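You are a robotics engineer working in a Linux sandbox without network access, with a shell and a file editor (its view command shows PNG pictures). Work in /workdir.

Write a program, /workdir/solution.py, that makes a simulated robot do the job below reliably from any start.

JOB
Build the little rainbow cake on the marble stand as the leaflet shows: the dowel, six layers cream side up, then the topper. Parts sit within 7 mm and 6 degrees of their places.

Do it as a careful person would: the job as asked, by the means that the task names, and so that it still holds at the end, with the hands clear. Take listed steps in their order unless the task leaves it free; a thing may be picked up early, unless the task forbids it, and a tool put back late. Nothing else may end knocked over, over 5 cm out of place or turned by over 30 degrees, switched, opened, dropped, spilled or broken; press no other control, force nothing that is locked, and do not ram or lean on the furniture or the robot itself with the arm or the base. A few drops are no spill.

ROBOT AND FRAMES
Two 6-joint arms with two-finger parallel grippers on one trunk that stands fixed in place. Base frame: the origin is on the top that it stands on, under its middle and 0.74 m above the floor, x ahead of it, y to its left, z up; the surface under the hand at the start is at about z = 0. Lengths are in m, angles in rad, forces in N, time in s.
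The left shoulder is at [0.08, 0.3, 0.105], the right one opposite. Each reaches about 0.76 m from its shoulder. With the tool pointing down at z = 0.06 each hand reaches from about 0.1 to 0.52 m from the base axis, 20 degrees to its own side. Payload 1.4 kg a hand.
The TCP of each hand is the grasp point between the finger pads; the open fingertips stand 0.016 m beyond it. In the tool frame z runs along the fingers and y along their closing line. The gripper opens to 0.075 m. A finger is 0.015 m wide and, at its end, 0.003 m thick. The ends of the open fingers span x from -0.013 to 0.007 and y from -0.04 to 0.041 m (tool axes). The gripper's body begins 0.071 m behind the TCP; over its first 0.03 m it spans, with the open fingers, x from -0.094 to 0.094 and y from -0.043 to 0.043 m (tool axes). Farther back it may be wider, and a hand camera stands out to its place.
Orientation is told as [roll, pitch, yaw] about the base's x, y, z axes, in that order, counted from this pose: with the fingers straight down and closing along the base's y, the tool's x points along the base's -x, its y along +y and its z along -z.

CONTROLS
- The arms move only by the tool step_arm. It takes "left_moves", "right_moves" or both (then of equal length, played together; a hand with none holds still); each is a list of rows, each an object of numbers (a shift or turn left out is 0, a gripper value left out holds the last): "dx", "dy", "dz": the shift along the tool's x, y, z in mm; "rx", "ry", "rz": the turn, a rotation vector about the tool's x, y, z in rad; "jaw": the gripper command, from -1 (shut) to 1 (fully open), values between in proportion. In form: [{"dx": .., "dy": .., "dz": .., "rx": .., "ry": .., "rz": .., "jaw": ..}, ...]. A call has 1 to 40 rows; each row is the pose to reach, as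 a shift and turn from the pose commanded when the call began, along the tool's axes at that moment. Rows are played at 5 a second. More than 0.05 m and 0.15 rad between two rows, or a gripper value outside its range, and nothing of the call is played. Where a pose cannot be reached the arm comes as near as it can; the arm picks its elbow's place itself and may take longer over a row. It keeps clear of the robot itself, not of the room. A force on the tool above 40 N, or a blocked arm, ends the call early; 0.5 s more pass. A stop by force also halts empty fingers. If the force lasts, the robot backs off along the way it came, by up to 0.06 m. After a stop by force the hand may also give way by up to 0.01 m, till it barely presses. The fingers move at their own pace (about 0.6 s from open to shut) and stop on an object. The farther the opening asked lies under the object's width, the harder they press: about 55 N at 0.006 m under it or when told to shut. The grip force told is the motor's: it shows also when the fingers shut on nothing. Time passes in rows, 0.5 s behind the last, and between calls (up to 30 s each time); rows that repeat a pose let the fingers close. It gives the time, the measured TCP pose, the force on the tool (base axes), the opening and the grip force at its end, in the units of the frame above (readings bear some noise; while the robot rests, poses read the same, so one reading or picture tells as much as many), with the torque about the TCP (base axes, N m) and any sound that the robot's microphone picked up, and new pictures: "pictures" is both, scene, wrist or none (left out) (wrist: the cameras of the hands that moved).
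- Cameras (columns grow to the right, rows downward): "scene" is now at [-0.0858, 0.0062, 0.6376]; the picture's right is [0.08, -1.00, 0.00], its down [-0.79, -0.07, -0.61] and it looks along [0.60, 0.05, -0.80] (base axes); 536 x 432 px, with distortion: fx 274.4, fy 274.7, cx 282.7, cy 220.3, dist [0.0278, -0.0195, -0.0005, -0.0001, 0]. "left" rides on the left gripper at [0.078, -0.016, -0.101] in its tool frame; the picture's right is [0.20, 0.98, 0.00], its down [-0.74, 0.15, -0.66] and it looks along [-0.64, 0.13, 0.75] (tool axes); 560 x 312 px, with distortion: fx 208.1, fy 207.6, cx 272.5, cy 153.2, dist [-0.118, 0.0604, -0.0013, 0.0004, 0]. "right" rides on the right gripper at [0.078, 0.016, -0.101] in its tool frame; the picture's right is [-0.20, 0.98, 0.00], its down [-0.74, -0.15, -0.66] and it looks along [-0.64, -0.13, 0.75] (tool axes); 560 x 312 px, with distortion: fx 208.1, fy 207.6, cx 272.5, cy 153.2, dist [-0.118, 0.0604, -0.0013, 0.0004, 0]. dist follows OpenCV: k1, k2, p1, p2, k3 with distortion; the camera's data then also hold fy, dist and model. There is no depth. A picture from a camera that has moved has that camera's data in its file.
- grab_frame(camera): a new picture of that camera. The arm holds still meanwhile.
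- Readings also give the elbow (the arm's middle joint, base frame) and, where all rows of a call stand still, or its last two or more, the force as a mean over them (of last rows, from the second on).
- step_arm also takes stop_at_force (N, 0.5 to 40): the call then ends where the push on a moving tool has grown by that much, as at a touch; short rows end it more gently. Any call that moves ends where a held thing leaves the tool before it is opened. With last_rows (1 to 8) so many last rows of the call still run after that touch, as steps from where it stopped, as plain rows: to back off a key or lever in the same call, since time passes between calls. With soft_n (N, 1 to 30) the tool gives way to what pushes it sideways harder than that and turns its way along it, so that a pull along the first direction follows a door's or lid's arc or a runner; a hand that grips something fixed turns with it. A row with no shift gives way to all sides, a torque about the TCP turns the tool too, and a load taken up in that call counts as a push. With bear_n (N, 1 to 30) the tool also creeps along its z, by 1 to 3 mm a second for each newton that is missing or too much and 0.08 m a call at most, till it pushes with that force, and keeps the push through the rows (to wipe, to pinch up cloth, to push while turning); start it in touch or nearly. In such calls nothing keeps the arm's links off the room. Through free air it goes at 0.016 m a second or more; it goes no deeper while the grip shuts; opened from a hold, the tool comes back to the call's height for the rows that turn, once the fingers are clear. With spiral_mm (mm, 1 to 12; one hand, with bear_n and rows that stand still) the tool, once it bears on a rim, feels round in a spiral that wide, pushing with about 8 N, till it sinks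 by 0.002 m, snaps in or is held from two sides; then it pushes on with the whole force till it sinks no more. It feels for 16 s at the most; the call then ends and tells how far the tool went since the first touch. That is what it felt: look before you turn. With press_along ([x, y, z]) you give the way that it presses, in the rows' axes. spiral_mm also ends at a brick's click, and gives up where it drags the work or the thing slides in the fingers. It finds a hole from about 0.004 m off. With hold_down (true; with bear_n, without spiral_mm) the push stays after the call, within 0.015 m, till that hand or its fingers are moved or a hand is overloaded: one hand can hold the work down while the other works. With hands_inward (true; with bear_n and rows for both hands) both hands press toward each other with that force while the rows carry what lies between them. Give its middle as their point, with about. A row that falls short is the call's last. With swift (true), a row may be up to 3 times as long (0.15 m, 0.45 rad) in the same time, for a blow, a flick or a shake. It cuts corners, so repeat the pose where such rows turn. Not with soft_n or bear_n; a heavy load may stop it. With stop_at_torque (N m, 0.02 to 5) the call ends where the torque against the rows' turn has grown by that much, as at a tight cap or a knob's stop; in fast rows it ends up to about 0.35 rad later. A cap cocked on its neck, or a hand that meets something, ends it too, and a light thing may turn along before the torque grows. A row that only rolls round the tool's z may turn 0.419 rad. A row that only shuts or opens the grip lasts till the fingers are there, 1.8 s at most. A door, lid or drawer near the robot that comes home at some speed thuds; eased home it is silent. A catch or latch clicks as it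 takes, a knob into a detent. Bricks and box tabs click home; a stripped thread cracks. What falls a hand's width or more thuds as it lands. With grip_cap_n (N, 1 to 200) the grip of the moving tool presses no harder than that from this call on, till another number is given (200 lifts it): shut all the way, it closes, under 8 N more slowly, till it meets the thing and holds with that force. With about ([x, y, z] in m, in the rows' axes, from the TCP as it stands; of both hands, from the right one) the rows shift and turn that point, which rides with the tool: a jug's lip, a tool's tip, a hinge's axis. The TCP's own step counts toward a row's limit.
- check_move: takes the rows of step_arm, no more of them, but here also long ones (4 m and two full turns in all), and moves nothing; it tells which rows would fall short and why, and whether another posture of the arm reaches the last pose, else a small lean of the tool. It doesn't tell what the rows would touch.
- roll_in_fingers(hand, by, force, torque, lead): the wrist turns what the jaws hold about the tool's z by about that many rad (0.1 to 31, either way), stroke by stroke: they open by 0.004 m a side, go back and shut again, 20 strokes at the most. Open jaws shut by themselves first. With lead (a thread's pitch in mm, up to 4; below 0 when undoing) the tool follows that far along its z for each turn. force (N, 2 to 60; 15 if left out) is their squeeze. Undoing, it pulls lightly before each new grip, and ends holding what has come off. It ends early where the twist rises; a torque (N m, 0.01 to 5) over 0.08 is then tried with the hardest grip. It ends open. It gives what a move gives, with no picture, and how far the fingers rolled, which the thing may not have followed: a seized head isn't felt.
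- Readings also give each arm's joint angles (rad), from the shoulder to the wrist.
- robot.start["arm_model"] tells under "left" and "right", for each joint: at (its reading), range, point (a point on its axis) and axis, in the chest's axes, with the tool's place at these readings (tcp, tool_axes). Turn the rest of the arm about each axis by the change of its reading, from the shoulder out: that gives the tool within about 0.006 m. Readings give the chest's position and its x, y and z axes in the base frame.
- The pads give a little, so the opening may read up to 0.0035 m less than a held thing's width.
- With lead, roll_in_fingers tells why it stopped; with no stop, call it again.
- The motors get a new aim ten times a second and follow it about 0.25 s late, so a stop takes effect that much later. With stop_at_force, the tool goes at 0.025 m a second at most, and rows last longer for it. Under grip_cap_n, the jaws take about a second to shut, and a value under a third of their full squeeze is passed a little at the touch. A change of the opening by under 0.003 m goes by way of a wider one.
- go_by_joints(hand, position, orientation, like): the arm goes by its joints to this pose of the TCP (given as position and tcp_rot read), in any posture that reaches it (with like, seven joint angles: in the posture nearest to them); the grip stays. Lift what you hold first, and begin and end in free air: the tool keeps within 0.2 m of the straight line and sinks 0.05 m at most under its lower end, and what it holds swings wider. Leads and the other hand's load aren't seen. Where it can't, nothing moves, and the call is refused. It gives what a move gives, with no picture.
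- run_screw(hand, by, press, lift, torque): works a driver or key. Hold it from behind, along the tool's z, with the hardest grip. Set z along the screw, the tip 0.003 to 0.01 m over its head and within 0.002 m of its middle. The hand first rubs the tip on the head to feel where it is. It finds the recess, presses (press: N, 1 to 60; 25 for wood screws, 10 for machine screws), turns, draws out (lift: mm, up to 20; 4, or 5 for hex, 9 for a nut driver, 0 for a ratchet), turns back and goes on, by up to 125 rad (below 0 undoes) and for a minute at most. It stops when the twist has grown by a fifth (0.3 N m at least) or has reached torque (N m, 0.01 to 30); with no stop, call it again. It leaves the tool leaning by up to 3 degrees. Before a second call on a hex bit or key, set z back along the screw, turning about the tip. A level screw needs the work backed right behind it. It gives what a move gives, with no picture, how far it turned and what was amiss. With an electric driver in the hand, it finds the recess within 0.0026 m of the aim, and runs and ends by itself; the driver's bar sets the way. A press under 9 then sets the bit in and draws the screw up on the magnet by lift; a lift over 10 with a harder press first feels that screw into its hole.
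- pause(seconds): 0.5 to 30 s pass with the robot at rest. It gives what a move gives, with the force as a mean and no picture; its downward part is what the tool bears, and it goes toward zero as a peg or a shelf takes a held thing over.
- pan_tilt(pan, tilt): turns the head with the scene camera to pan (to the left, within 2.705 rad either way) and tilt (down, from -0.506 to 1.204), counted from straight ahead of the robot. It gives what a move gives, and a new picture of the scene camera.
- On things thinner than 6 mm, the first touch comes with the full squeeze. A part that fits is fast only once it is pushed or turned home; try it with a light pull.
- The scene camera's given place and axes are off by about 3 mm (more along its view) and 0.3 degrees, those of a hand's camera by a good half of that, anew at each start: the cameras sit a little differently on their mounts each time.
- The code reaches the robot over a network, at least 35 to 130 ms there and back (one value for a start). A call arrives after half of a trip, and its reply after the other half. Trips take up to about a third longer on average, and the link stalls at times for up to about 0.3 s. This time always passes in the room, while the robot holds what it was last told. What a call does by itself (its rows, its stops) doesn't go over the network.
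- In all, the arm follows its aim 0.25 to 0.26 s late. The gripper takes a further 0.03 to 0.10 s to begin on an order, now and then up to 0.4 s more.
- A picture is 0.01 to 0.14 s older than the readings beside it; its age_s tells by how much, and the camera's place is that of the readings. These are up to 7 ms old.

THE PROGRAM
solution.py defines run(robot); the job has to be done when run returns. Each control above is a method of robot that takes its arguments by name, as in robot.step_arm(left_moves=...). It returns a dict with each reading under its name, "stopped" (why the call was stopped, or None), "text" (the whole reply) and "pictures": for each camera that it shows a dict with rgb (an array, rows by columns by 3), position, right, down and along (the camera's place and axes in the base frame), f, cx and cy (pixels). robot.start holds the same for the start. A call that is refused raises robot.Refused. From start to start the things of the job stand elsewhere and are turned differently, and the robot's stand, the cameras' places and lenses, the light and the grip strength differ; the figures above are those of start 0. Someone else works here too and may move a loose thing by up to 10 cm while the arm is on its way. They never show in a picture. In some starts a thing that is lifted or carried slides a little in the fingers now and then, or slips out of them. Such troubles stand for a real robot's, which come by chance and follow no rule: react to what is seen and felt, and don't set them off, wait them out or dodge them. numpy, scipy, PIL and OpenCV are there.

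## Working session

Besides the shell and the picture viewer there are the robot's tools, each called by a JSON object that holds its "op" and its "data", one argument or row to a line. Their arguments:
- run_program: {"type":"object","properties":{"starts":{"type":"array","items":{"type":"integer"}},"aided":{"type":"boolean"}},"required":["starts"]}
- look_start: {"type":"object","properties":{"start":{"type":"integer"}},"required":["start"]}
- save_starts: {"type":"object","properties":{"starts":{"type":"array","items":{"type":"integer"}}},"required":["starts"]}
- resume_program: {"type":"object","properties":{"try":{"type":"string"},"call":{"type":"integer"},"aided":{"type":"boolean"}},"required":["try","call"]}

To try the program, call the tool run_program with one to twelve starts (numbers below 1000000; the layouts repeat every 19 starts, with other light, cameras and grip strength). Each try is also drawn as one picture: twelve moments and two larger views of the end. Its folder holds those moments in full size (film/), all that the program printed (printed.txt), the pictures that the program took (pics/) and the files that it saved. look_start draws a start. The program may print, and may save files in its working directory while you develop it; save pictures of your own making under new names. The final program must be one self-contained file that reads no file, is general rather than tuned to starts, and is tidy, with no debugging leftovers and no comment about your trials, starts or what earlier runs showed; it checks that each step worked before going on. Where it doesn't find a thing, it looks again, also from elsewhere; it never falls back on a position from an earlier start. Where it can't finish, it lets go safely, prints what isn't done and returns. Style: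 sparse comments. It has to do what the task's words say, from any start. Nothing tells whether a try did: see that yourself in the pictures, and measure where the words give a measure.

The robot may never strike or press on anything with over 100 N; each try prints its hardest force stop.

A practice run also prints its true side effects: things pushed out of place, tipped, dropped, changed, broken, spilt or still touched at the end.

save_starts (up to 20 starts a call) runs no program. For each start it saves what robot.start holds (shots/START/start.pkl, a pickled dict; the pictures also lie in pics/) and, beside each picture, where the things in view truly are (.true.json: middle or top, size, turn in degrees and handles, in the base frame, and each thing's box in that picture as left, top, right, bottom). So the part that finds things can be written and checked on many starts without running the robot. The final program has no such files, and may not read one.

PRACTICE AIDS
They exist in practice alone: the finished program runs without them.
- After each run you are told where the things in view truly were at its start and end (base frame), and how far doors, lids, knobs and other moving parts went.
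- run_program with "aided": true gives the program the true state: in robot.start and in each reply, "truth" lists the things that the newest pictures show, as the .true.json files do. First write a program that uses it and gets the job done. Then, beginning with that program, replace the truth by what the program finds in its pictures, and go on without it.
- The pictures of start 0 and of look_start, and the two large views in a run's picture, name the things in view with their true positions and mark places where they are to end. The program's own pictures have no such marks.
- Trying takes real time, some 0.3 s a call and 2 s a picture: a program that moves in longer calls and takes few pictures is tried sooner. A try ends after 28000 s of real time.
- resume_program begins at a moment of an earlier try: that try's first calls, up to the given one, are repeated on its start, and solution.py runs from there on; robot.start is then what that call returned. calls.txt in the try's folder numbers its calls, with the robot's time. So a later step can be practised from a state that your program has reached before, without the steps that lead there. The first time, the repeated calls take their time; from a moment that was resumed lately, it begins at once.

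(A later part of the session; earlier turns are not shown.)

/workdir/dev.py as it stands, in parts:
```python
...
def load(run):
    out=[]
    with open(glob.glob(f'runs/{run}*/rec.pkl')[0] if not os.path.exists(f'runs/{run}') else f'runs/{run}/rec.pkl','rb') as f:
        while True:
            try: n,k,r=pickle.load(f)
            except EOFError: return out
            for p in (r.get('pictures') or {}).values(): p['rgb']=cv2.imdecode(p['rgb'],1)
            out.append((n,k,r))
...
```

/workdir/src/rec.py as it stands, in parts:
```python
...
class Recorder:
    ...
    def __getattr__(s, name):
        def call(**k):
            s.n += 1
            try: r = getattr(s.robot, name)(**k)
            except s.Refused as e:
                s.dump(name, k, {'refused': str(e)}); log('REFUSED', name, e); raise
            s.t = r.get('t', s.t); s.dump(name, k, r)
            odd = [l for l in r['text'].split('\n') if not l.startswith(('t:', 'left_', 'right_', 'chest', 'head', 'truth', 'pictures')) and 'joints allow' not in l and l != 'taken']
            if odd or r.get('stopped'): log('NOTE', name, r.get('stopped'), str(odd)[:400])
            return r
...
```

{"op": "run_program", "data": {
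  "starts": [38,20,22,43],
  "aided": true
}}

```text
start 38: the program ran to its end; ended at 529 s after 250 calls; force stops 2, the hardest at 40 N; side effects: none; picture: runs/023_start38/film.png
truly, at the start (base frame, m): marble cake stand middle [0.294, 0.041, 0.025], turned -100.0 degrees; cake dowel middle [0.446, -0.109, 0.074], turned -91.0 degrees; purple sponge layer middle [0.266, 0.219, 0.017], turned 156.0 degrees; blue sponge layer middle [0.135, -0.118, 0.008], turned -152.0 degrees; green sponge layer middle [0.439, 0.355, 0.017], turned 75.0 degrees; yellow sponge layer middle [0.304, -0.122, 0.016], turned -165.0 degrees; orange sponge layer middle [0.251, 0.313, 0.017], turned 102.0 degrees; red sponge layer middle [0.401, 0.182, 0.016], turned -159.0 degrees; rainbow topper middle [0.521, 0.034, 0.023], turned 151.0 degrees; pink sponge layer middle [0.344, -0.207, 0.016], turned -91.0 degrees; dowel rest middle [0.445, -0.139, 0.023], turned -91.0 degrees; brown sponge layer middle [0.249, -0.206, 0.016], turned -91.0 degrees; rainbow cake leaflet middle [0.616, 0.31, 0.133], turned -90.0 degrees; grey backdrop board middle [0.338, 0.063, 0.004], turned -91.0 degrees; tea towel middle [0.285, 0.547, 0.021], its own corners [[0.403, 0.566, 0.001], [0.276, 0.62, 0.001], [0.217, 0.479, 0.001], [0.244, 0.436, 0.001]], 22% lying open
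truly, at the end (base frame, m): marble cake stand middle [0.293, 0.04, 0.025], turned -100.0 degrees; cake dowel middle [0.294, 0.04, 0.078], turned -71.0 degrees; purple sponge layer middle [0.293, 0.04, 0.05], turned 106.0 degrees; blue sponge layer middle [0.294, 0.039, 0.066], turned -119.0 degrees; green sponge layer middle [0.294, 0.04, 0.082], turned 17.0 degrees; yellow sponge layer middle [0.293, 0.04, 0.098], turned -147.0 degrees; orange sponge layer middle [0.295, 0.04, 0.114], turned 17.0 degrees; red sponge layer middle [0.295, 0.04, 0.13], turned 173.0 degrees; rainbow topper middle [0.295, 0.04, 0.148], turned -160.0 degrees; tea towel middle [0.284, 0.546, 0.021], its own corners [[0.403, 0.566, 0.001], [0.276, 0.62, 0.001], [0.216, 0.479, 0.001], [0.244, 0.436, 0.0]], 22% lying open; brown sponge layer middle [0.249, -0.206, 0.016], turned -91.0 degrees; pink sponge layer middle [0.344, -0.207, 0.016], turned -91.0 degrees; rainbow cake leaflet middle [0.616, 0.31, 0.133], turned -90.0 degrees; dowel rest middle [0.445, -0.138, 0.023], turned -91.0 degrees; grey backdrop board middle [0.338, 0.063, 0.004], turned -91.0 degrees
blue: stopped in row 12 (left hand): the force on the tool passed its limit at 40 N (the readings are from after the stop); the commanded pose is now the measured one
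blue: stopped in row 11 (left hand): the force on the tool passed its limit at 40 N (the readings are from after the stop); the commanded pose is now the measured one
The cake is built.

start 20: the program ran to its end; ended at 417 s after 212 calls; force stops 0; side effects: none; picture: runs/023_start20/film.png
truly, at the start (base frame, m): marble cake stand middle [0.341, 0.07, 0.025], turned -90.0 degrees; cake dowel middle [0.451, -0.1, 0.074], turned -90.0 degrees; purple sponge layer middle [0.344, 0.318, 0.017], turned 178.0 degrees; blue sponge layer middle [0.176, -0.039, 0.015], turned -76.0 degrees; green sponge layer middle [0.23, 0.321, 0.017], turned -92.0 degrees; yellow sponge layer middle [0.278, -0.059, 0.016], turned -26.0 degrees; orange sponge layer middle [0.433, 0.261, 0.017], turned 97.0 degrees; red sponge layer middle [0.246, 0.213, 0.017], turned -152.0 degrees; rainbow topper middle [0.48, 0.018, 0.039], turned -139.0 degrees; pink sponge layer middle [0.351, -0.2, 0.016], turned -90.0 degrees; dowel rest middle [0.451, -0.13, 0.023], turned -90.0 degrees; brown sponge layer middle [0.256, -0.2, 0.016], turned -90.0 degrees; rainbow cake leaflet middle [0.616, 0.31, 0.133], turned -90.0 degrees; grey backdrop board middle [0.341, 0.07, 0.004], turned -90.0 degrees; tea towel middle [0.285, 0.547, 0.021], its own corners [[0.403, 0.566, 0.001], [0.276, 0.62, 0.001], [0.217, 0.479, 0.001], [0.245, 0.436, 0.0]], 22% lying open
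truly, at the end (base frame, m): marble cake stand middle [0.341, 0.07, 0.025], turned -90.0 degrees; purple sponge layer middle [0.341, 0.07, 0.05], turned 138.0 degrees; blue sponge layer middle [0.341, 0.071, 0.066], turned -122.0 degrees; green sponge layer middle [0.341, 0.071, 0.082], turned -178.0 degrees; yellow sponge layer middle [0.342, 0.072, 0.098], turned -11.0 degrees; orange sponge layer middle [0.343, 0.072, 0.114], turned 67.0 degrees; red sponge layer middle [0.343, 0.072, 0.13], turned 172.0 degrees; rainbow topper middle [0.343, 0.072, 0.148], turned -117.0 degrees; tea towel middle [0.282, 0.546, 0.02], its own corners [[0.403, 0.566, 0.001], [0.275, 0.621, 0.001], [0.215, 0.478, 0.001], [0.245, 0.436, 0.0]], 22% lying open; brown sponge layer middle [0.256, -0.2, 0.016], turned -90.0 degrees; pink sponge layer middle [0.351, -0.2, 0.016], turned -90.0 degrees; rainbow cake leaflet middle [0.616, 0.31, 0.133], turned -90.0 degrees; dowel rest middle [0.451, -0.13, 0.023], turned -90.0 degrees; grey backdrop board middle [0.341, 0.07, 0.004], turned -90.0 degrees
topper: the right hand does not see its place
The cake is built.

start 22: the program ran to its end; ended at 465 s after 223 calls; force stops 1, the hardest at 40 N; side effects: none; picture: runs/023_start22/film.png
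truly, at the start (base frame, m): marble cake stand middle [0.196, -0.01, 0.025], turned -20.0 degrees; cake dowel middle [0.401, -0.2, 0.074], turned -90.0 degrees; purple sponge layer middle [0.389, 0.221, 0.017], turned -112.0 degrees; blue sponge layer middle [0.403, -0.067, 0.016], turned 15.0 degrees; green sponge layer middle [0.418, 0.07, 0.016], turned -112.0 degrees; yellow sponge layer middle [0.573, -0.099, 0.008], turned -93.0 degrees; orange sponge layer middle [0.218, 0.138, 0.017], turned 16.0 degrees; red sponge layer middle [0.206, 0.268, 0.017], turned 89.0 degrees; rainbow topper middle [0.309, -0.182, 0.039], turned -56.0 degrees; dowel rest middle [0.401, -0.23, 0.023], turned -90.0 degrees; pink sponge layer middle [0.301, -0.3, 0.016], turned -90.0 degrees; rainbow cake leaflet middle [0.576, 0.188, 0.133], turned -89.0 degrees; brown sponge layer middle [0.206, -0.3, 0.016], turned -90.0 degrees; tea towel middle [0.235, 0.447, 0.021], its own corners [[0.353, 0.466, 0.001], [0.226, 0.52, 0.001], [0.168, 0.38, 0.001], [0.195, 0.336, 0.0]], 22% lying open; grey backdrop board middle [0.291, -0.03, 0.004], turned -90.0 degrees
truly, at the end (base frame, m): marble cake stand middle [0.196, -0.01, 0.025], turned -20.0 degrees; purple sponge layer middle [0.196, -0.01, 0.05], turned -169.0 degrees; blue sponge layer middle [0.196, -0.01, 0.066], turned 11.0 degrees; green sponge layer middle [0.195, -0.009, 0.082], turned -140.0 degrees; yellow sponge layer middle [0.195, -0.008, 0.098], turned -89.0 degrees; orange sponge layer middle [0.195, -0.008, 0.114], turned -34.0 degrees; red sponge layer middle [0.195, -0.006, 0.13], turned 81.0 degrees; rainbow topper middle [0.196, -0.007, 0.148], turned -64.0 degrees; tea towel middle [0.234, 0.446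, 0.021], its own corners [[0.353, 0.466, 0.001], [0.226, 0.52, 0.001], [0.167, 0.379, 0.001], [0.195, 0.336, 0.0]], 22% lying open; pink sponge layer middle [0.301, -0.3, 0.016], turned -90.0 degrees; brown sponge layer middle [0.206, -0.3, 0.016], turned -90.0 degrees; dowel rest middle [0.401, -0.23, 0.023], turned -90.0 degrees; rainbow cake leaflet middle [0.576, 0.188, 0.133], turned -89.0 degrees; grey backdrop board middle [0.291, -0.03, 0.004], turned -90.0 degrees
orange: stopped in row 11 (left hand): the force on the tool passed its limit at 40 N (the readings are from after the stop); the commanded pose is now the measured one
red: there is no clear way
The cake is built.

start 43: the program ran to its end; ended at 381 s after 190 calls; force stops 0; side effects: none; picture: runs/023_start43/film.png
truly, at the start (base frame, m): marble cake stand middle [0.325, -0.034, 0.025], turned -91.0 degrees; cake dowel middle [0.432, -0.206, 0.074], turned -91.0 degrees; purple sponge layer middle [0.246, 0.241, 0.017], turned 17.0 degrees; blue sponge layer middle [0.196, 0.047, 0.016], turned -120.0 degrees; green sponge layer middle [0.403, 0.212, 0.017], turned 90.0 degrees; yellow sponge layer middle [0.143, -0.087, 0.013], turned 159.0 degrees; orange sponge layer middle [0.475, -0.129, 0.016], turned -14.0 degrees; red sponge layer middle [0.337, 0.109, 0.017], turned 108.0 degrees; rainbow topper middle [0.44, -0.326, 0.039], turned -81.0 degrees; dowel rest middle [0.431, -0.236, 0.023], turned -91.0 degrees; pink sponge layer middle [0.33, -0.304, 0.016], turned -91.0 degrees; brown sponge layer middle [0.235, -0.302, 0.016], turned -91.0 degrees; tea towel middle [0.285, 0.447, 0.021], its own corners [[0.403, 0.466, 0.001], [0.276, 0.52,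 0.001], [0.218, 0.379, 0.001], [0.245, 0.336, 0.0]], 22% lying open; rainbow cake leaflet middle [0.608, 0.162, 0.133], turned -91.0 degrees; grey backdrop board middle [0.325, -0.034, 0.004], turned -91.0 degrees
truly, at the end (base frame, m): marble cake stand middle [0.325, -0.034, 0.025], turned -91.0 degrees; purple sponge layer middle [0.325, -0.034, 0.05], turned -69.0 degrees; blue sponge layer middle [0.324, -0.034, 0.066], turned -110.0 degrees; green sponge layer middle [0.324, -0.034, 0.082], turned 44.0 degrees; yellow sponge layer middle [0.324, -0.034, 0.098], turned 88.0 degrees; orange sponge layer middle [0.325, -0.035, 0.114], turned 1.0 degrees; red sponge layer middle [0.325, -0.035, 0.13], turned 92.0 degrees; rainbow topper middle [0.324, -0.035, 0.148], turned -105.0 degrees; tea towel middle [0.284, 0.447, 0.021], its own corners [[0.403, 0.466, 0.001], [0.276, 0.52, 0.001], [0.217, 0.379, 0.001], [0.245, 0.336, 0.0]], 22% lying open; pink sponge layer middle [0.33, -0.304, 0.016], turned -91.0 degrees; brown sponge layer middle [0.235, -0.302, 0.016], turned -91.0 degrees; dowel rest middle [0.432, -0.237, 0.023], turned -91.0 degrees; grey backdrop board middle [0.325, -0.034, 0.004], turned -91.0 degrees; rainbow cake leaflet middle [0.608, 0.162, 0.133], turned -91.0 degrees
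The cake is built.
```

```bash
cd /workdir; cat lg.sh; for r in 38 22 20; do echo == $r; grep -B7 -A3 TROUBLE runs/023_start$r/log.txt | cut -c1-230; tail -1 runs/023_start$r/log.txt; done
```

```text
#!/bin/bash
sed 's/np\.[a-z]*[0-9]*//g; s/array//g; s/, /,/g' runs/$1*/log.txt | cut -c1-${2:-210}
== 38
[63 126s] confirm right [-4.5, -3.8, 4.3] ('TRUE', [293, 41, 50], 0, 106.0)
[63 126s] CHECKPOINT
[63 126s] choose blue left 0.49 lean 0.58 width [75.0, 56.0] q [1.4109 0.2482 1.9852 0.2745 1.4893 0.    ]
[66 134s] spot ([138.0, -130.4, 1.8], [-3.9, 42.8, 999.1], np.float32(0.91)) was [135.5, -115.9, -0.9] ('TRUE', [135, -118, 8], 0, -152.0)
[66 134s] choose blue left -0.17 lean 0.68 width [75.0, 56.0] q [ 1.3919  0.2268  2.0627  0.1068  1.4255 -0.0723]
[67 138s] NOTE step_arm stopped in row 12 (left hand): the force on the tool passed its limit at 40 N (the readings are from after the stop); the commanded pose is now the measured one ['stops so far: 1, the hardest at 40 N', 'sto
[68 139s] NOTE go_by_joints None ['stops so far: 1, the hardest at 40 N']
[68 139s] TROUBLE blue stopped in row 12 (left hand): the force on the tool passed its limit at 40 N (the readings are from after the stop); the commanded pose is now the measured one ('TRUE', [135, -118, 8], 0, -152.0)
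[68 139s] CHECKPOINT
[69 140s] NOTE step_arm None ['stops so far: 1, the hardest at 40 N']
[70 142s] NOTE step_arm None ['stops so far: 1, the hardest at 40 N']
--
[72 150s] search blue ([135.1, -113.8, 1.0], [31.4, -16.7, 999.4]) ('TRUE', [135, -118, 8], 0, -152.0)
[72 150s] choose blue left 0.49 lean 0.58 width [75.0, 56.0] q [ 1.3991  0.2457  1.9807  0.2677  1.4671 -0.0383]
[73 160s] NOTE step_arm None ['stops so far: 1, the hardest at 40 N']
[74 160s] spot ([134.1, -128.2, 2.0], [2.8, 46.5, 998.9], np.float32(0.9)) was [135.4, -113.9, 1.0] ('TRUE', [135, -118, 8], 0, -152.0)
[74 160s] choose blue left -0.17 lean 0.68 width [75.0, 56.0] q [ 1.3956  0.2238  2.0628  0.0963  1.4288 -0.0693]
[75 164s] NOTE step_arm stopped in row 11 (left hand): the force on the tool passed its limit at 40 N (the readings are from after the stop); the commanded pose is now the measured one ['stops so far: 2, the hardest at 40 N', 'sto
[76 165s] NOTE go_by_joints None ['stops so far: 2, the hardest at 40 N']
[76 165s] TROUBLE blue stopped in row 11 (left hand): the force on the tool passed its limit at 40 N (the readings are from after the stop); the commanded pose is now the measured one ('TRUE', [135, -118, 8], 0, -152.0)
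[76 165s] CHECKPOINT
[77 166s] NOTE step_arm None ['stops so far: 2, the hardest at 40 N']
[78 168s] NOTE step_arm None ['stops so far: 2, the hardest at 40 N']
[250 529s] real 1846 cpu 75
== 22
[131 262s] confirm left [-0.2, -2.5, -0.6] ('TRUE', [195, -11, 98], 0, -90.0)
[131 262s] CHECKPOINT
[131 262s] choose orange left 0.47 lean 0.47 width [75.0, 56.0] q [ 0.8923 -0.3103  2.5004  0.6272  1.863   0.5446]
[133 265s] spot ([221.2, 138.7, 4.6], [9.1, 30.9, 999.5], np.float32(0.84)) was [213.4, 140.6, 8.0] ('TRUE', [218, 138, 17], 0, 16.0)
[133 265s] choose orange left -0.25 lean 0.47 width [75.0, 56.0] q [ 0.8762 -0.2675  2.4871  0.6076  1.8815  0.594 ]
[134 270s] NOTE step_arm stopped in row 11 (left hand): the force on the tool passed its limit at 40 N (the readings are from after the stop); the commanded pose is now the measured one ['stops so far: 1, the hardest at 40 N', 'st
[135 270s] NOTE go_by_joints None ['stops so far: 1, the hardest at 40 N']
[135 270s] TROUBLE orange stopped in row 11 (left hand): the force on the tool passed its limit at 40 N (the readings are from after the stop); the commanded pose is now the measured one ('TRUE', [218, 138, 17], 0, 16.0)
[135 270s] CHECKPOINT
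[136 272s] NOTE step_arm None ['stops so far: 1, the hardest at 40 N']
[137 274s] NOTE step_arm None ['stops so far: 1, the hardest at 40 N']
--
[156 321s] NOTE step_arm None ['stops so far: 1, the hardest at 40 N']
[157 323s] NOTE step_arm None ['stops so far: 1, the hardest at 40 N']
[158 323s] confirm right [1.4, 3.3, -1.2] ('TRUE', [195, -10, 114], 0, -34.0)
[158 323s] CHECKPOINT
[158 323s] choose red right 1.08 lean 0.68 width [75.0, 56.0] q [ 1.3482  0.8447  1.1192  0.4692  1.593  -0.0052]
[159 327s] NOTE step_arm None ['stops so far: 1, the hardest at 40 N']
[159 327s] way right 20 lack 22.1
[159 327s] TROUBLE red there is no clear way ('TRUE', [206, 268, 17], 0, 89.0)
[159 327s] CHECKPOINT
[160 333s] NOTE step_arm None ['stops so far: 1, the hardest at 40 N']
[161 334s] NOTE pan_tilt None ['stops so far: 1, the hardest at 40 N']
[223 465s] real 1356 cpu 72
== 20
[180 355s] opening 5.2 ('TRUE', [481, 17, 39], 0, -138.0)
[181 357s] seat cost 0.2 layover inf
[181 357s] viewpoint left 370 [-0.2, 0.19, 0.3, 0.5, 0.18] room 40.4 cos -0.29
[184 361s]       topper 100 [0.0, -0.0, 0.0] 0.83
[184 361s]    pin 7.4 0.03 0.0 13.5
[184 361s]       reject red 90 0.55 [80.7606 39.0245 33.3588]
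[184 361s]       reject red 90 0.56 [81.119  48.3944 41.8406]
[184 361s] TROUBLE topper the right hand does not see its place ('TRUE', [346, 71, 204], 1, -118.0)
[184 361s] CHECKPOINT
[187 369s] stock ([345.0, 67.5, 4.0], np.float32(0.59)) (array([0.525, 0.31 , 0.002]), np.float32(1.7538459)) ([345.0, 70.0, 42.0], np.float32(0.72))
[187 369s] seat cost 0.2 layover inf
[212 417s] real 2732 cpu 59
```

```bash
cd /workdir && cat pv.py; sed -i "s/and l != 'taken'\]/and l != 'taken' and not l.startswith('stops so far')]/" src/rec.py; grep -v "stops so far" runs/023_start38/log.txt | sed -n '/^\[76 /,/^\[92 /p' | cut -c1-230; python3 - <<'E'
from dev import *
R=load('023_start38')
for n in (65,66,67,68,73,74,75,76):
    name,k,r=R[n]; print(n,name,{a:r.get(a) for a in ('left_position','left_ft_force','left_wrist_torque','left_elbow')})
E
python3 pv.py 023_start38 66 74 72 82 84
```

```text
from dev import *
run=sys.argv[1]; R=load(run); ims=[]
for n in sys.argv[2:]:
    r=R[int(n)][2]; p=list(r['pictures'].values())[0]['rgb']; im=np.ascontiguousarray(p[::-1,::-1] if p.shape[1]==560 else p)
    cv2.putText(im,n,(5,18),0,.6,(255,255,0),2); ims.append(im)
mont(ims,'v/a.png',2 if len(ims)<5 else 3,1.6 if len(ims)<5 else 1.15)
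[76 165s] TROUBLE blue stopped in row 11 (left hand): the force on the tool passed its limit at 40 N (the readings are from after the stop); the commanded pose is now the measured one ('TRUE', [135, -118, 8], 0, -152.0)
[76 165s] CHECKPOINT
[80 176s] stock ([340.0, 67.5, 4.0], np.float32(0.63)) (array([0.525 , 0.3075, 0.002 ]), np.float32(1.3337483)) ([292.5, 42.5, 42.0], np.float32(0.92))
[80 176s] new place of blue [135.5, -113.9, -0.1]
[80 176s] search blue ([135.2, -113.6, 1.1], [27.6, -26.7, 999.3]) ('TRUE', [135, -118, 8], 0, -152.0)
[80 176s] choose blue right 0.56 lean 0.47 width [75.0, 56.0] q [ 1.3234 -0.3616  2.5539  0.703   1.9433  0.9463]
[82 182s] spot ([134.1, -117.2, 3.2], [2.7, -10.3, 999.9], np.float32(0.91)) was [135.4, -113.8, 1.1] ('TRUE', [135, -118, 8], 0, -152.0)
[82 182s] choose blue right -0.1 lean 0.47 width [75.0, 56.0] q [ 1.3376 -0.3801  2.5564  0.7325  1.966   1.0234]
[84 190s] at grasp [134.8, -123.7, 0.4] [-20.0, 2.8, 999.8] 0.87 off [-2.8, 7.5, 0.1] lag [12.9, 19.6, -20.1, -24.2, 0.4, 27.8] ('TRUE', [136, -121, 8], 0, -151.0)
[86 195s] at grasp [135.2, -123.4, -0.1] [-22.4, 2.5, 999.7] 0.87 off [-1.3, 5.6, -1.1] lag [12.6, 16.5, -25.8, 2.3, 3.8, 21.9] ('TRUE', [136, -121, 8], 0, -151.0)
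[88 200s] at grasp [135.7, -123.6, 0.0] [-23.5, 6.4, 999.7] 0.88 off [-1.1, 4.7, -0.7] lag [9.6, 11.8, -20.1, -3.8, 1.3, 19.1] ('TRUE', [136, -121, 8], 0, -151.0)
[89 202s] opening 54.0 ('TRUE', [138, -125, 8], 0, -148.0)
[90 204s] seat cost 0.06 layover inf
[90 204s] viewpoint left 199 [0.2, 0.28, 0.36, 0.25, 0.18] room 51.9 cos 0.29
[93 210s]    right held [290.1, 40.3, 170.8] [-76.0, 0.4, 997.1] 0.81 mouth [289.8, 42.0, 141.8] [-14.3, -9.2, 999.9] 0.9
[94 210s]    left held [292.6, 35.4, 174.3] [-12.1, 33.6, 999.4] 0.93 mouth [287.5, 44.2, 149.6] [-36.4, 29.8, 998.9] 0.92
[94 210s]    resid 2.8
[94 210s] offset [-2.2, -3.4, 27.9] miss [0.3, 0.3] axis [-20.7, 27.0] mouth [292.2, 43.7, 139.3] ('TRUE', [291, 37, 174], 2, -120.0) ('TRUE', [293, 40, 78], 0, -71.0)
[96 215s]    right held [293.4, 40.2, 145.1] [-64.8, -2.4, 997.9] 0.82 mouth [291.1, 41.4, 141.8] [-2.3, -12.7, 999.9] 0.9
[97 215s]    left held [296.9, 35.2, 147.4] [32.1, 1.7, 999.5] 0.91 mouth [287.1, 44.4, 150.9] [-19.5, 21.9, 999.6] 0.91
[97 215s]    resid 3.5
[97 215s] offset [0.7, -2.4, 0.4] miss [0.7, -2.4] axis [-10.0, 25.8] mouth [292.7, 42.6, 140.5] ('TRUE', [294, 38, 149], 1, -120.0) ('TRUE', [293, 40, 78], 0, -72.0)
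[99 221s]    right held [292.5, 40.1, 148.7] [-58.1, -17.8, 998.2] 0.82 mouth [290.5, 41.6, 142.0] [-0.1, -10.5, 999.9] 0.91
[100 221s]    left held [297.6, 34.9, 150.8] [21.8, -14.0, 999.7] 0.91 mouth [287.3, 44.9, 151.1] [-11.6, 22.3, 999.7] 0.91
[100 221s]    resid 3.4
[100 221s] offset [0.4, -2.7, 3.9] miss [0.7, -2.3] axis [-11.0, 13.1] mouth [292.0, 42.8, 140.8] ('TRUE', [294, 37, 152], 0, -120.0) ('TRUE', [293, 40, 78], 0, -72.0)
[102 227s]    right held [291.5, 40.3, 147.2] [-46.4, -17.0, 998.8] 0.82 mouth [290.8, 41.3, 141.1] [-6.8, -18.4, 999.8] 0.91
[103 227s]    left held [294.4, 36.3, 150.8] [24.6, 4.4, 999.7] 0.94 mouth [287.8, 44.4, 150.2] [-19.3, 21.3, 999.6] 0.91
[103 227s]    resid 3.1
[103 227s] offset [-1.1, -2.4, 3.9] miss [-0.9, -2.1] axis [1.2, 18.2] mouth [292.6, 42.7, 139.6] ('TRUE', [292, 38, 151], 1, -120.0) ('TRUE', [293, 40, 78], 0, -72.0)
[105 232s]    right held [291.6, 41.2, 146.0] [-41.1, -23.5, 998.9] 0.82 mouth [290.9, 41.6, 141.3] [-2.8, -13.8, 999.9] 0.91
[106 232s]    left held [295.4, 36.5, 148.7] [51.5, -16.6, 998.5] 0.93 mouth [287.9, 43.7, 149.9] [-25.4, 17.1, 999.5] 0.91
[106 232s]    resid 2.9
[106 232s] offset [-0.5, -1.4, 2.2] miss [-0.4, -1.2] axis [5.6, 13.8] mouth [292.1, 42.6, 140.3] ('TRUE', [293, 38, 150], 1, -120.0) ('TRUE', [293, 40, 78], 0, -72.0)
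[107 235s] sunk to 8.4 lag [3.3, 29.3, -38.2, 15.9, -6.8, 13.9]
[108 235s]    in line left (0.4, -44.0, -11.7, np.float32(0.92))
[109 235s]    in line right (1.1, -3.9, -4.4, np.float32(0.83))
[110 241s] lowered [-0.5, -3.0, -2.6] beyond 5.0
[111 243s] lowered [-0.6, -2.7, -3.0] beyond 12.0
[114 247s] confirm left [2.9, -3.7, -1.3] ('TRUE', [294, 38, 66], 0, -119.0)
[114 247s] CHECKPOINT
[114 247s] choose green left 0.02 lean 0.68 width [75.0, 56.0] q [-0.1593  0.054   2.2484  0.0772  1.5177  0.0393]
[116 250s] spot ([427.1, 364.3, 2.7], [13.2, -0.6, 999.9], np.float32(0.85)) was [442.2, 358.7, 8.1] ('TRUE', [439, 354, 17], 0, 75.0)
[116 250s] choose green left 0.26 lean 0.37 width [75.0, 56.0] q [-0.177   0.2296  1.9397  0.5228  1.5265  0.0416]
[118 259s] at grasp [427.0, 362.7, 1.7] [-45.5, 19.1, 998.8] 0.77 off [0.3, -1.4, -1.4] lag [-0.5, -6.4, -6.0, 0.1, 0.9, 0.9] ('TRUE', [439, 354, 17], 0, 75.0)
[119 261s] opening 54.9 ('TRUE', [439, 355, 17], 0, 75.0)
[120 263s] seat cost 0.0 layover inf
[120 263s] viewpoint right 315 [-0.2, 0.28, 0.36, 0.5, 0.18] room 44.8 cos 0.08
[124 274s]    left held [291.2, 44.0, 152.8] [-52.4, 28.6, 998.2] 0.84 mouth [290.6, 41.6, 134.4] [-7.8, 9.7, 999.9] 0.86
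[125 274s]    right held [293.4, 48.2, 155.7] [-25.9, 2.3, 999.7] 0.94 mouth [291.0, 41.6, 138.4] [-25.4, -46.2, 998.6] 0.9
[125 274s]    resid 0.8
[125 274s] offset [-0.7, 3.5, 18.8] miss [1.1, 1.5] axis [-13.9, 2.4] mouth [291.9, 40.5, 132.9] ('TRUE', [293, 42, 163], 1, 17.0) ('TRUE', [294, 39, 78], 2, -71.0)
[127 280s]    left held [291.3, 42.2, 143.6] [-39.0, 28.0, 998.8] 0.85 mouth [290.6, 41.4, 133.9] [-9.0, 9.8, 999.9] 0.87
[128 280s]    right held [289.3, 40.7, 146.9] [18.0, 80.9, 996.6] 0.85 mouth [288.2, 37.5, 142.8] [-7.1, -26.4, 999.6] 0.88
[128 280s]    resid 4.7
[128 280s] offset [-0.4, 1.8, 4.8] miss [-0.1, 1.4] axis [-19.4, 14.1] mouth [291.7, 40.4, 132.6] ('TRUE', [293, 40, 154], 1, 17.0) ('TRUE', [294, 39, 78], 2, -71.0)
[130 285s]    left held [292.1, 41.5, 148.3] [-19.8, 8.9, 999.8] 0.85 mouth [290.3, 41.0, 133.8] [-11.3, 6.1, 999.9] 0.87
[131 285s]    right held [292.6, 44.5, 152.2] [16.3, -4.0, 999.9] 0.93 mouth [288.8, 38.8, 141.9] [-11.9, -31.2, 999.4] 0.86
[131 285s]    resid 3.1
[131 285s] offset [0.1, 1.9, 12.3] miss [1.1, 0.8] axis [1.9, -7.6] mouth [291.9, 39.6, 131.7] ('TRUE', [294, 39, 159], 2, 17.0) ('TRUE', [294, 39, 78], 2, -71.0)
[132 288s] sunk to 12.9 lag [-1.0, 19.2, -9.3, 2.2, 0.1, 0.8]
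[133 288s]    in line left (-0.8, 16.4, -9.1, np.float32(0.82))
[134 288s]    in line right (0.9, 124.7, -14.5, np.float32(0.92))
[135 293s] lowered [-1.2, 1.3, -0.5] beyond 5.0
[138 296s] confirm right [-3.1, -0.7, 2.2] ('TRUE', [294, 39, 82], 0, 17.0)
[138 296s] CHECKPOINT
[138 296s] choose yellow right 0.14 lean 0.47 width [75.0, 56.0] q [ 0.6302 -0.0576  2.3113  0.4214  1.6003  0.0844]
[140 300s] spot ([304.5, -120.0, 7.3], [-19.3, -8.1, 999.8], np.float32(0.85)) was [303.8, -118.0, 8.1] ('TRUE', [304, -122, 16], 0, -165.0)
[140 300s] choose yellow right -0.55 lean 0.47 width [75.0, 56.0] q [ 0.6036 -0.0601  2.3171  0.417   1.5299 -0.055 ]
[142 308s] at grasp [301.8, -119.8, 8.1] [-16.7, -19.7, 999.7] 0.76 off [2.6, 5.8, -2.0] lag [15.4, -3.9, -14.4, 6.0, -4.9, 22.4] ('TRUE', [304, -122, 16], 0, -165.0)
[144 313s] at grasp [301.3, -120.2, 9.2] [-19.6, -30.4, 999.3] 0.74 off [1.0, 4.5, -1.4] lag [17.9, -4.8, -12.8, 5.0, -5.4, 24.1] ('TRUE', [304, -122, 16], 0, -165.0)
[145 315s] opening 54.7 ('TRUE', [307, -125, 16], 0, -164.0)
[146 317s] seat cost 0.0 layover inf
[146 317s] viewpoint left 388 [0.0, 0.28, 0.36, 0.25, 0.3] room 57.3 cos -0.1
[150 327s]    right held [290.4, 43.1, 147.4] [-20.3, -22.5, 999.5] 0.78 mouth [289.2, 40.7, 140.9] [-2.0, -26.7, 999.6] 0.83
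[151 327s]    left held [295.8, 40.1, 143.1] [-7.8, 5.2, 1000.0] 0.87 mouth [289.8, 46.5, 139.6] [-7.1, 9.6, 999.9] 0.86
[151 327s]    resid 0.8
[151 327s] offset [-0.4, 0.7, 7.2] miss [0.1, 1.4] axis [-0.7, 2.8] mouth [290.8, 42.3, 139.2] ('TRUE', [293, 39, 153], 1, -148.0) ('TRUE', [293, 40, 78], 1, -73.0)
[153 333s]    right held [288.9, 40.9, 144.8] [-17.9, -16.8, 999.7] 0.79 mouth [289.2, 40.4, 141.2] [10.3, -39.9, 999.2] 0.83
[154 333s]    left held [292.2, 39.1, 142.2] [-3.2, 17.1, 999.8] 0.85 mouth [289.0, 46.9, 139.8] [-2.0, 8.9, 1000.0] 0.86
[154 333s]    resid 0.1
[154 333s] offset [-2.4, -1.6, 5.5] miss [-2.1, -1.2] axis [4.9, 8.2] mouth [291.2, 42.6, 139.2] ('TRUE', [292, 36, 151], 2, -148.0) ('TRUE', [293, 40, 78], 1, -73.0)
[156 338s]    right held [289.0, 40.3, 146.8] [-17.6, -21.5, 999.6] 0.79 mouth [288.9, 40.8, 141.2] [10.0, -32.9, 999.4] 0.84
[157 338s]    left held [294.2, 36.7, 142.9] [-1.8, 20.4, 999.8] 0.86 mouth [289.1, 47.2, 139.8] [-1.7, 8.7, 1000.0] 0.87
[157 338s]    resid 0.5
[157 338s] offset [-2.0, -2.7, 7.1] miss [-1.6, -2.1] axis [6.2, 5.7] mouth [291.0, 43.0, 139.2] ('TRUE', [292, 36, 153], 1, -148.0) ('TRUE', [293, 40, 78], 1, -73.0)
[159 344s]    right held [289.3, 41.4, 147.6] [-22.0, -24.3, 999.5] 0.8 mouth [288.9, 41.0, 141.2] [7.0, -31.9, 999.5] 0.84
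[160 344s]    left held [295.8, 36.0, 142.9] [-3.5, 14.7, 999.9] 0.85 mouth [289.4, 47.0, 139.4] [-2.5, 11.5, 999.9] 0.87
[160 344s]    resid 0.4
[160 344s] offset [-1.8, -1.9, 8.2] miss [-1.3, -1.2] axis [2.5, 4.2] mouth [291.1, 43.3, 138.9] ('TRUE', [292, 37, 153], 1, -148.0) ('TRUE', [293, 40, 78], 1, -73.0)
[162 349s]    right held [290.3, 41.8, 143.9] [-22.2, -18.7, 999.6] 0.79 mouth [288.9, 40.6, 141.4] [7.5, -31.5, 999.5] 0.83
[163 349s]    left held [294.7, 39.0, 140.2] [-7.9, 3.3, 1000.0] 0.86 mouth [289.4, 46.7, 139.3] [-5.9, 7.6, 1000.0] 0.86
[163 349s]    resid 0.2
[163 349s] offset [-0.7, -1.1, 4.3] miss [-0.5, -0.7] axis [0.2, 4.5] mouth [291.0, 42.9, 139.3] ('TRUE', [293, 37, 150], 1, -148.0) ('TRUE', [293, 40, 78], 1, -73.0)
[164 353s] sunk to 6.9 lag [4.5, 30.9, -34.9, 12.6, -7.7, 11.2]
[165 353s]    in line left (0.8, -66.7, -8.6, np.float32(0.78))
[166 353s]    in line right (0.4, -9.5, -6.2, np.float32(0.79))
[167 357s] lowered [-0.5, -1.9, -0.4] beyond 5.0
[170 360s] confirm left [0.5, -2.6, -0.7] ('TRUE', [294, 37, 98], 0, -147.0)
[170 360s] CHECKPOINT
[170 360s] choose orange left 0.68 lean 0.37 width [75.0, 56.0] q [-0.0155 -0.4536  2.5434  0.659   1.7358  0.6286]
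[172 364s] spot ([237.5, 322.4, 7.6], [14.8, -9.8, 999.8], np.float32(0.89)) was [253.6, 316.2, 8.0] ('TRUE', [251, 313, 17], 0, 102.0)
[172 364s] choose orange left 0.11 lean 0.37 width [75.0, 56.0] q [-0.0445 -0.5292  2.5852  0.692   1.7391  0.622 ]
[174 372s] at grasp [238.0, 320.7, 8.9] [3.8, -20.1, 999.8] 0.81 off [0.1, 1.2, -0.1] lag [-1.7, -3.1, -1.0, -0.4, 0.4, 0.8] ('TRUE', [251, 313, 17], 0, 102.0)
[175 374s] opening 55.0 ('TRUE', [251, 312, 17], 0, 103.0)
[176 376s] seat cost 0.0 layover inf
[176 376s] viewpoint right 531 [-0.2, 0.28, 0.36, 0.5, 0.18] room 43.5 cos 0.08
[180 387s]    left held [289.6, 44.7, 156.2] [-50.1, 40.2, 997.9] 0.8 mouth [289.0, 41.8, 136.4] [9.1, 22.8, 999.7] 0.82
[181 387s]    right held [292.0, 50.7, 155.2] [-2.4, 26.1, 999.7] 0.9 mouth [283.4, 36.3, 142.7] [-10.5, -25.8, 999.6] 0.85
[181 387s]    resid 3.2
[181 387s] offset [-1.1, 4.5, 17.6] miss [0.6, 2.6] axis [-10.1, 7.9] mouth [290.7, 40.2, 134.3] ('TRUE', [293, 41, 165], 1, 17.0) ('TRUE', [294, 38, 78], 2, -71.0)
[183 393s]    left held [289.7, 42.6, 147.6] [-40.1, 28.3, 998.8] 0.8 mouth [288.7, 41.2, 136.3] [8.3, 13.4, 999.9] 0.81
[184 393s]    right held [289.6, 44.6, 150.1] [-21.3, -2.3, 999.8] 0.84 mouth [279.4, 32.6, 146.2] [-11.7, -28.7, 999.5] 0.82
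[184 393s]    resid 2.3
[184 393s] offset [0.5, 2.0, 9.0] miss [1.2, 1.1] axis [-7.0, 2.0] mouth [289.2, 40.7, 135.7] ('TRUE', [294, 39, 157], 1, 17.0) ('TRUE', [294, 38, 78], 2, -71.0)
[186 399s]    left held [288.1, 42.9, 147.7] [-31.0, 22.7, 999.3] 0.8 mouth [288.7, 41.7, 137.1] [11.2, 19.9, 999.7] 0.8
[187 399s]    right held [289.5, 48.7, 147.3] [25.0, -12.8, 999.6] 0.88 mouth [278.8, 32.6, 146.3] [-15.8, -23.4, 999.6] 0.84
[187 399s]    resid 3.5
[187 399s] offset [-2.3, 2.6, 7.9] miss [-1.7, 1.9] axis [9.7, -11.7] mouth [290.4, 40.2, 135.2] ('TRUE', [292, 39, 157], 2, 17.0) ('TRUE', [294, 38, 78], 2, -71.0)
[189 404s]    left held [289.0, 40.7, 148.2] [-39.9, 32.7, 998.7] 0.79 mouth [287.8, 41.3, 136.8] [2.9, 21.2, 999.8] 0.81
[190 404s]    right held [289.8, 44.2, 150.0] [-15.6, -1.7, 999.9] 0.87 mouth [277.2, 30.8, 148.0] [-18.9, -26.6, 999.5] 0.82
[190 404s]    resid 3.2
[190 404s] offset [-0.0, 0.4, 8.4] miss [0.6, -0.3] axis [-3.4, 2.0] mouth [289.0, 40.3, 135.5] ('TRUE', [293, 38, 157], 1, 17.0) ('TRUE', [294, 38, 78], 2, -71.0)
[191 407s] sunk to 12.4 lag [0.5, 18.1, -8.3, 1.1, 3.4, -0.2]
[192 407s]    in line left (-0.5, 8.8, -9.6, np.float32(0.76))
[193 407s]    in line right (0.8, 112.7, -23.6, np.float32(0.82))
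[194 410s] lowered [-0.4, 0.6, -2.5] beyond 5.0
[195 412s] lowered [-0.7, 0.3, -2.2] beyond 12.0
[198 416s] confirm right [5.6, 8.8, -5.5] ('TRUE', [294, 39, 114], 0, 17.0)
[198 416s] CHECKPOINT
[198 416s] choose red left 0.03 lean 0.58 width [75.0, 56.0] q [0.3565 0.0349 2.229  0.218  1.6023 0.1522]
[200 419s] spot ([391.2, 189.0, 5.4], [15.1, 12.8, 999.8], np.float32(0.89)) was [402.3, 183.9, 8.0] ('TRUE', [400, 182, 17], 0, -159.0)
[200 419s] choose red left -0.66 lean 0.58 width [75.0, 56.0] q [ 0.3246 -0.0061  2.2841  0.2014  1.5125  0.0125]
[202 427s] at grasp [390.8, 188.6, 5.8] [-15.4, 11.8, 999.8] 0.85 off [0.8, -0.8, 0.3] lag [-0.3, -0.0, -2.9, -1.7, -0.3, -0.0] ('TRUE', [400, 182, 16], 0, -159.0)
[203 429s] opening 53.6 ('TRUE', [401, 183, 17], 0, -159.0)
[204 430s] seat cost 0.0 layover inf
[204 430s] viewpoint right 592 [0.4, 0.24, 0.36, -0.5, 0.05] room 39.1 cos -0.51
[208 441s]    left held [288.2, 45.3, 151.1] [-30.3, 34.8, 998.9] 0.87 mouth [288.1, 45.1, 139.9] [-16.1, 39.4, 999.1] 0.79
[209 441s]    right held [286.7, 47.0, 150.4] [-22.0, -52.8, 998.4] 0.92 mouth [286.9, 39.5, 138.7] [-12.6, -39.6, 999.1] 0.86
[209 441s]    resid -1.4
[209 441s] offset [-1.3, 1.4, 13.9] miss [0.0, -0.2] axis [-3.7, 6.0] mouth [289.5, 43.9, 138.8] ('TRUE', [292, 41, 159], 1, 173.0) ('TRUE', [294, 40, 78], 0, -73.0)
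[210 444s] sunk to 13.0 lag [-2.0, 18.7, -13.5, 3.5, 0.9, 0.1]
[211 444s]    in line left (1.3, 9.2, -14.1, np.float32(0.83))
[212 444s]    in line right (0.4, 57.8, -14.9, np.float32(0.89))
[213 447s] lowered [-0.4, -2.0, 1.7] beyond 5.0
[216 450s] confirm right [1.1, 2.5, 0.8] ('TRUE', [294, 38, 130], 0, 173.0)
[216 450s] CHECKPOINT
[216 450s] choose topper right 3.38 lean 0.26 width [33.6, 5.6] q [0.4834 0.553  1.6911 0.0942 1.4349 1.1825]
[218 456s]    guesses [(267, [-347.3, -601.6, 719.3]), (267, [-347.3, -601.6, 719.3]), (205, [-120.6, -684.1, 719.3])]
[218 456s] spot ([504.0, 56.5, 12.3], [-161.9, -652.5, 740.3], np.float32(0.82)) was [528.0, 55.2, 5.4] ('TRUE', [521, 34, 23], 44, 151.0)
[218 456s] choose topper left 1.33 lean 0.68 width [75.0, 49.0] q [ 0.7092  0.8064  1.0497  0.8894  1.859  -0.5951]
[221 464s]    guesses [(246, [-161.9, -652.5, 740.3]), (230, [-120.6, -684.1, 719.3]), (172, [-347.3, -601.6, 719.3])]
[221 464s] spot ([509.4, 70.9, 5.3], [-155.8, -666.8, 728.8], np.float32(0.83)) was [504.0, 56.5, 12.3] ('TRUE', [521, 34, 23], 44, 151.0)
[221 464s] choose topper left 1.74 lean 0.99 width [75.0, 49.0] q [ 0.5352  0.8398  0.9449  1.0616  1.3541 -1.1013]
[223 468s]    guesses [(320, [-156.3, -662.8, 732.3]), (313, [-120.6, -684.1, 719.3]), (251, [-120.6, -684.1, 719.3])]
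[223 468s] spot ([517.9, 73.2, 7.7], [-215.4, -702.2, 678.7], np.float32(0.85)) was [508.2, 69.2, 6.6] ('TRUE', [521, 34, 23], 44, 151.0)
[223 468s] choose topper left 0.85 lean 0.99 width [75.0, 49.0] q [ 0.556   0.7988  1.0321  0.9626  1.4514 -1.0953]
[225 476s]       topper 245 [-0.0, 0.0, 0.0] 0.85
[225 476s]    pin -5.4 0.22 -5.0 16.5
[225 476s] at grasp [517.8, 71.7, 0.1] [-194.4, -701.8, 685.3] 0.85 off [-0.9, -0.9, 6.4] lag [0.9, -4.3, -3.3, -2.1, -1.2, 2.5] ('TRUE', [521, 34, 23], 44, 151.0)
[227 482s]       topper 280 [-0.0, 0.0, 0.0] 0.86
[227 482s]    pin -5.9 0.2 -5.0 16.5
[227 482s] at grasp [518.4, 71.7, 0.3] [-215.4, -702.2, 678.7] 0.86 off [2.4, -4.4, 6.6] lag [0.8, 4.8, 8.5, -6.3, 0.4, 2.8] ('TRUE', [521, 34, 23], 44, 151.0)
[229 487s]       topper 270 [-0.0, 0.0, 0.0] 0.87
[229 487s]    pin -4.8 0.24 -5.0 17.0
[229 487s] at grasp [518.4, 71.7, 0.3] [-215.4, -702.2, 678.7] 0.87 off [0.0, -2.2, 2.2] lag [1.4, 0.6, 5.0, -3.9, -0.6, 0.7] ('TRUE', [521, 34, 23], 44, 151.0)
[230 489s] opening 48.0 ('TRUE', [522, 34, 24], 44, 150.0)
[231 491s] seat cost 0.86 layover inf
[231 491s] viewpoint right 409 [0.2, 0.19, 0.3, -0.5, 0.18] room 40.1 cos -0.15
[234 500s]       topper 206 [-0.0, -0.0, 0.0] 0.94
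[234 500s]    pin 25.1 0.0 -2.5 20.0
[234 500s]    left held [283.4, 49.8, 168.9] [18.5, -37.8, 999.1] 0.94 mouth [289.9, 44.1, 139.4] [0.0, 0.0, 1000.0] 0.83
[235 500s]       topper 237 [-141.4, 49.1, -6.8] 0.85
[235 500s]    pin 12.9 -0.03 -2.5 17.5
[235 500s]    right held [284.8, 38.5, 171.9] [-60.1, -24.1, 997.9] 0.85 mouth [286.5, 43.4, 136.7] [0.0, 0.0, 1000.0] 0.87
[235 500s]    resid -6.2
[235 500s] offset [0.6, 1.2, 33.0] miss [4.8, -4.9] axis [-32.6, -5.3] mouth [282.8, 48.5, 142.5] ('TRUE', [292, 39, 200], 4, -160.0) ('TRUE', [294, 40, 78], 1, -72.0)
[237 506s]       topper 211 [-77.5, -126.4, -11.1] 0.93
[237 506s]    pin 26.6 0.03 -1.5 19.5
[237 506s]    left held [283.5, 49.8, 142.4] [3.4, -6.4, 1000.0] 0.93 mouth [290.2, 41.6, 138.6] [0.0, 0.0, 1000.0] 0.79
[238 506s]       topper 233 [0.0, -0.0, 0.0] 0.88
[238 506s]    pin 18.5 -0.01 -1.5 15.5
[238 506s]    right held [283.0, 40.5, 144.1] [-26.4, 0.5, 999.7] 0.88 mouth [286.3, 42.8, 140.3] [0.0, 0.0, 1000.0] 0.84
[238 506s]    resid 0.8
[238 506s] offset [-0.8, 4.4, 1.5] miss [-0.7, 4.3] axis [-9.4, 3.4] mouth [284.3, 45.4, 140.1] ('TRUE', [292, 43, 173], 2, -160.0) ('TRUE', [294, 40, 78], 1, -72.0)
[240 512s]       topper 213 [-0.0, -0.0, 0.0] 0.96
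[240 512s]    pin 26.8 0.01 -1.0 19.5
[240 512s]    left held [286.1, 45.6, 148.0] [-2.1, -3.5, 1000.0] 0.96 mouth [290.5, 43.1, 135.6] [0.0, 0.0, 1000.0] 0.83
[241 512s]       topper 206 [0.0, -0.0, 0.0] 0.86
[241 512s]    pin 15.4 -0.01 -1.5 16.5
[241 512s]    right held [282.0, 37.0, 149.7] [-12.3, -1.6, 999.9] 0.86 mouth [286.0, 43.3, 140.1] [0.0, 0.0, 1000.0] 0.85
[241 512s]    resid 3.9
[241 512s] offset [-1.3, 0.6, 7.3] miss [-0.8, -0.1] axis [-5.5, 0.5] mouth [287.4, 45.0, 136.6] ('TRUE', [292, 39, 179], 1, -160.0) ('TRUE', [294, 40, 78], 1, -72.0)
[242 515s] sunk to 14.3 lag [-0.6, 10.9, -7.7, 1.0, 1.9, -1.3]
[243 515s]       topper 232 [-0.0, -0.0, 0.0] 0.95
[243 515s]    pin 6.3 -0.03 -5.0 15.5
[243 515s]    in line left (1.2, 67.1, -6.6, np.float32(0.95))
[244 515s]       topper 230 [0.0, -0.0, 0.0] 0.87
[244 515s]    pin 3.0 0.14 1.5 15.5
[244 515s]    in line right (-0.7, 50.8, -14.3, np.float32(0.87))
[245 518s] lowered [0.3, 0.1, 2.8] beyond 0.0
[248 522s]    topper 273 0.86 [-10.8, 84.5, 996.4]
[248 522s] confirm right [1.5, 1.1, -2.1] ('TRUE', [295, 40, 148], 0, -160.0)
[248 522s] CHECKPOINT
[250 529s] real 1846 cpu 75
65 step_arm {'left_position': [0.1135, -0.0787, 0.0799], 'left_ft_force': [-1.0, 5.2, -2.6], 'left_wrist_torque': [0.09, -0.02, 0.09], 'left_elbow': [0.068, 0.2618, 0.3677]}
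66 grab_frame {'left_position': None, 'left_ft_force': None, 'left_wrist_torque': None, 'left_elbow': None}
67 step_arm {'left_position': [0.1167, -0.1171, 0.0473], 'left_ft_force': [0.5, -3.2, 0.8], 'left_wrist_torque': [0.1, -0.03, 0.04], 'left_elbow': [0.0702, 0.2331, 0.3647]}
68 go_by_joints {'left_position': [0.117, -0.117, 0.0472], 'left_ft_force': [-0.7, 0.2, -0.7], 'left_wrist_torque': [-0.03, -0.01, 0.02], 'left_elbow': [0.0744, 0.2314, 0.3658]}
73 step_arm {'left_position': [0.1159, -0.088, 0.0923], 'left_ft_force': [-0.6, -1.0, 2.6], 'left_wrist_torque': [0.09, -0.02, 0.08], 'left_elbow': [0.0639, 0.262, 0.365]}
74 grab_frame {'left_position': None, 'left_ft_force': None, 'left_wrist_torque': None, 'left_elbow': None}
75 step_arm {'left_position': [0.1165, -0.1231, 0.0473], 'left_ft_force': [-0.7, -2.9, 0.8], 'left_wrist_torque': [0.09, -0.04, 0.03], 'left_elbow': [0.0744, 0.2299, 0.3631]}
76 go_by_joints {'left_position': [0.1169, -0.1231, 0.0473], 'left_ft_force': [0.0, 0.4, 0.1], 'left_wrist_torque': [0.01, -0.01, 0.05], 'left_elbow': [0.0744, 0.2299, 0.3631]}
```

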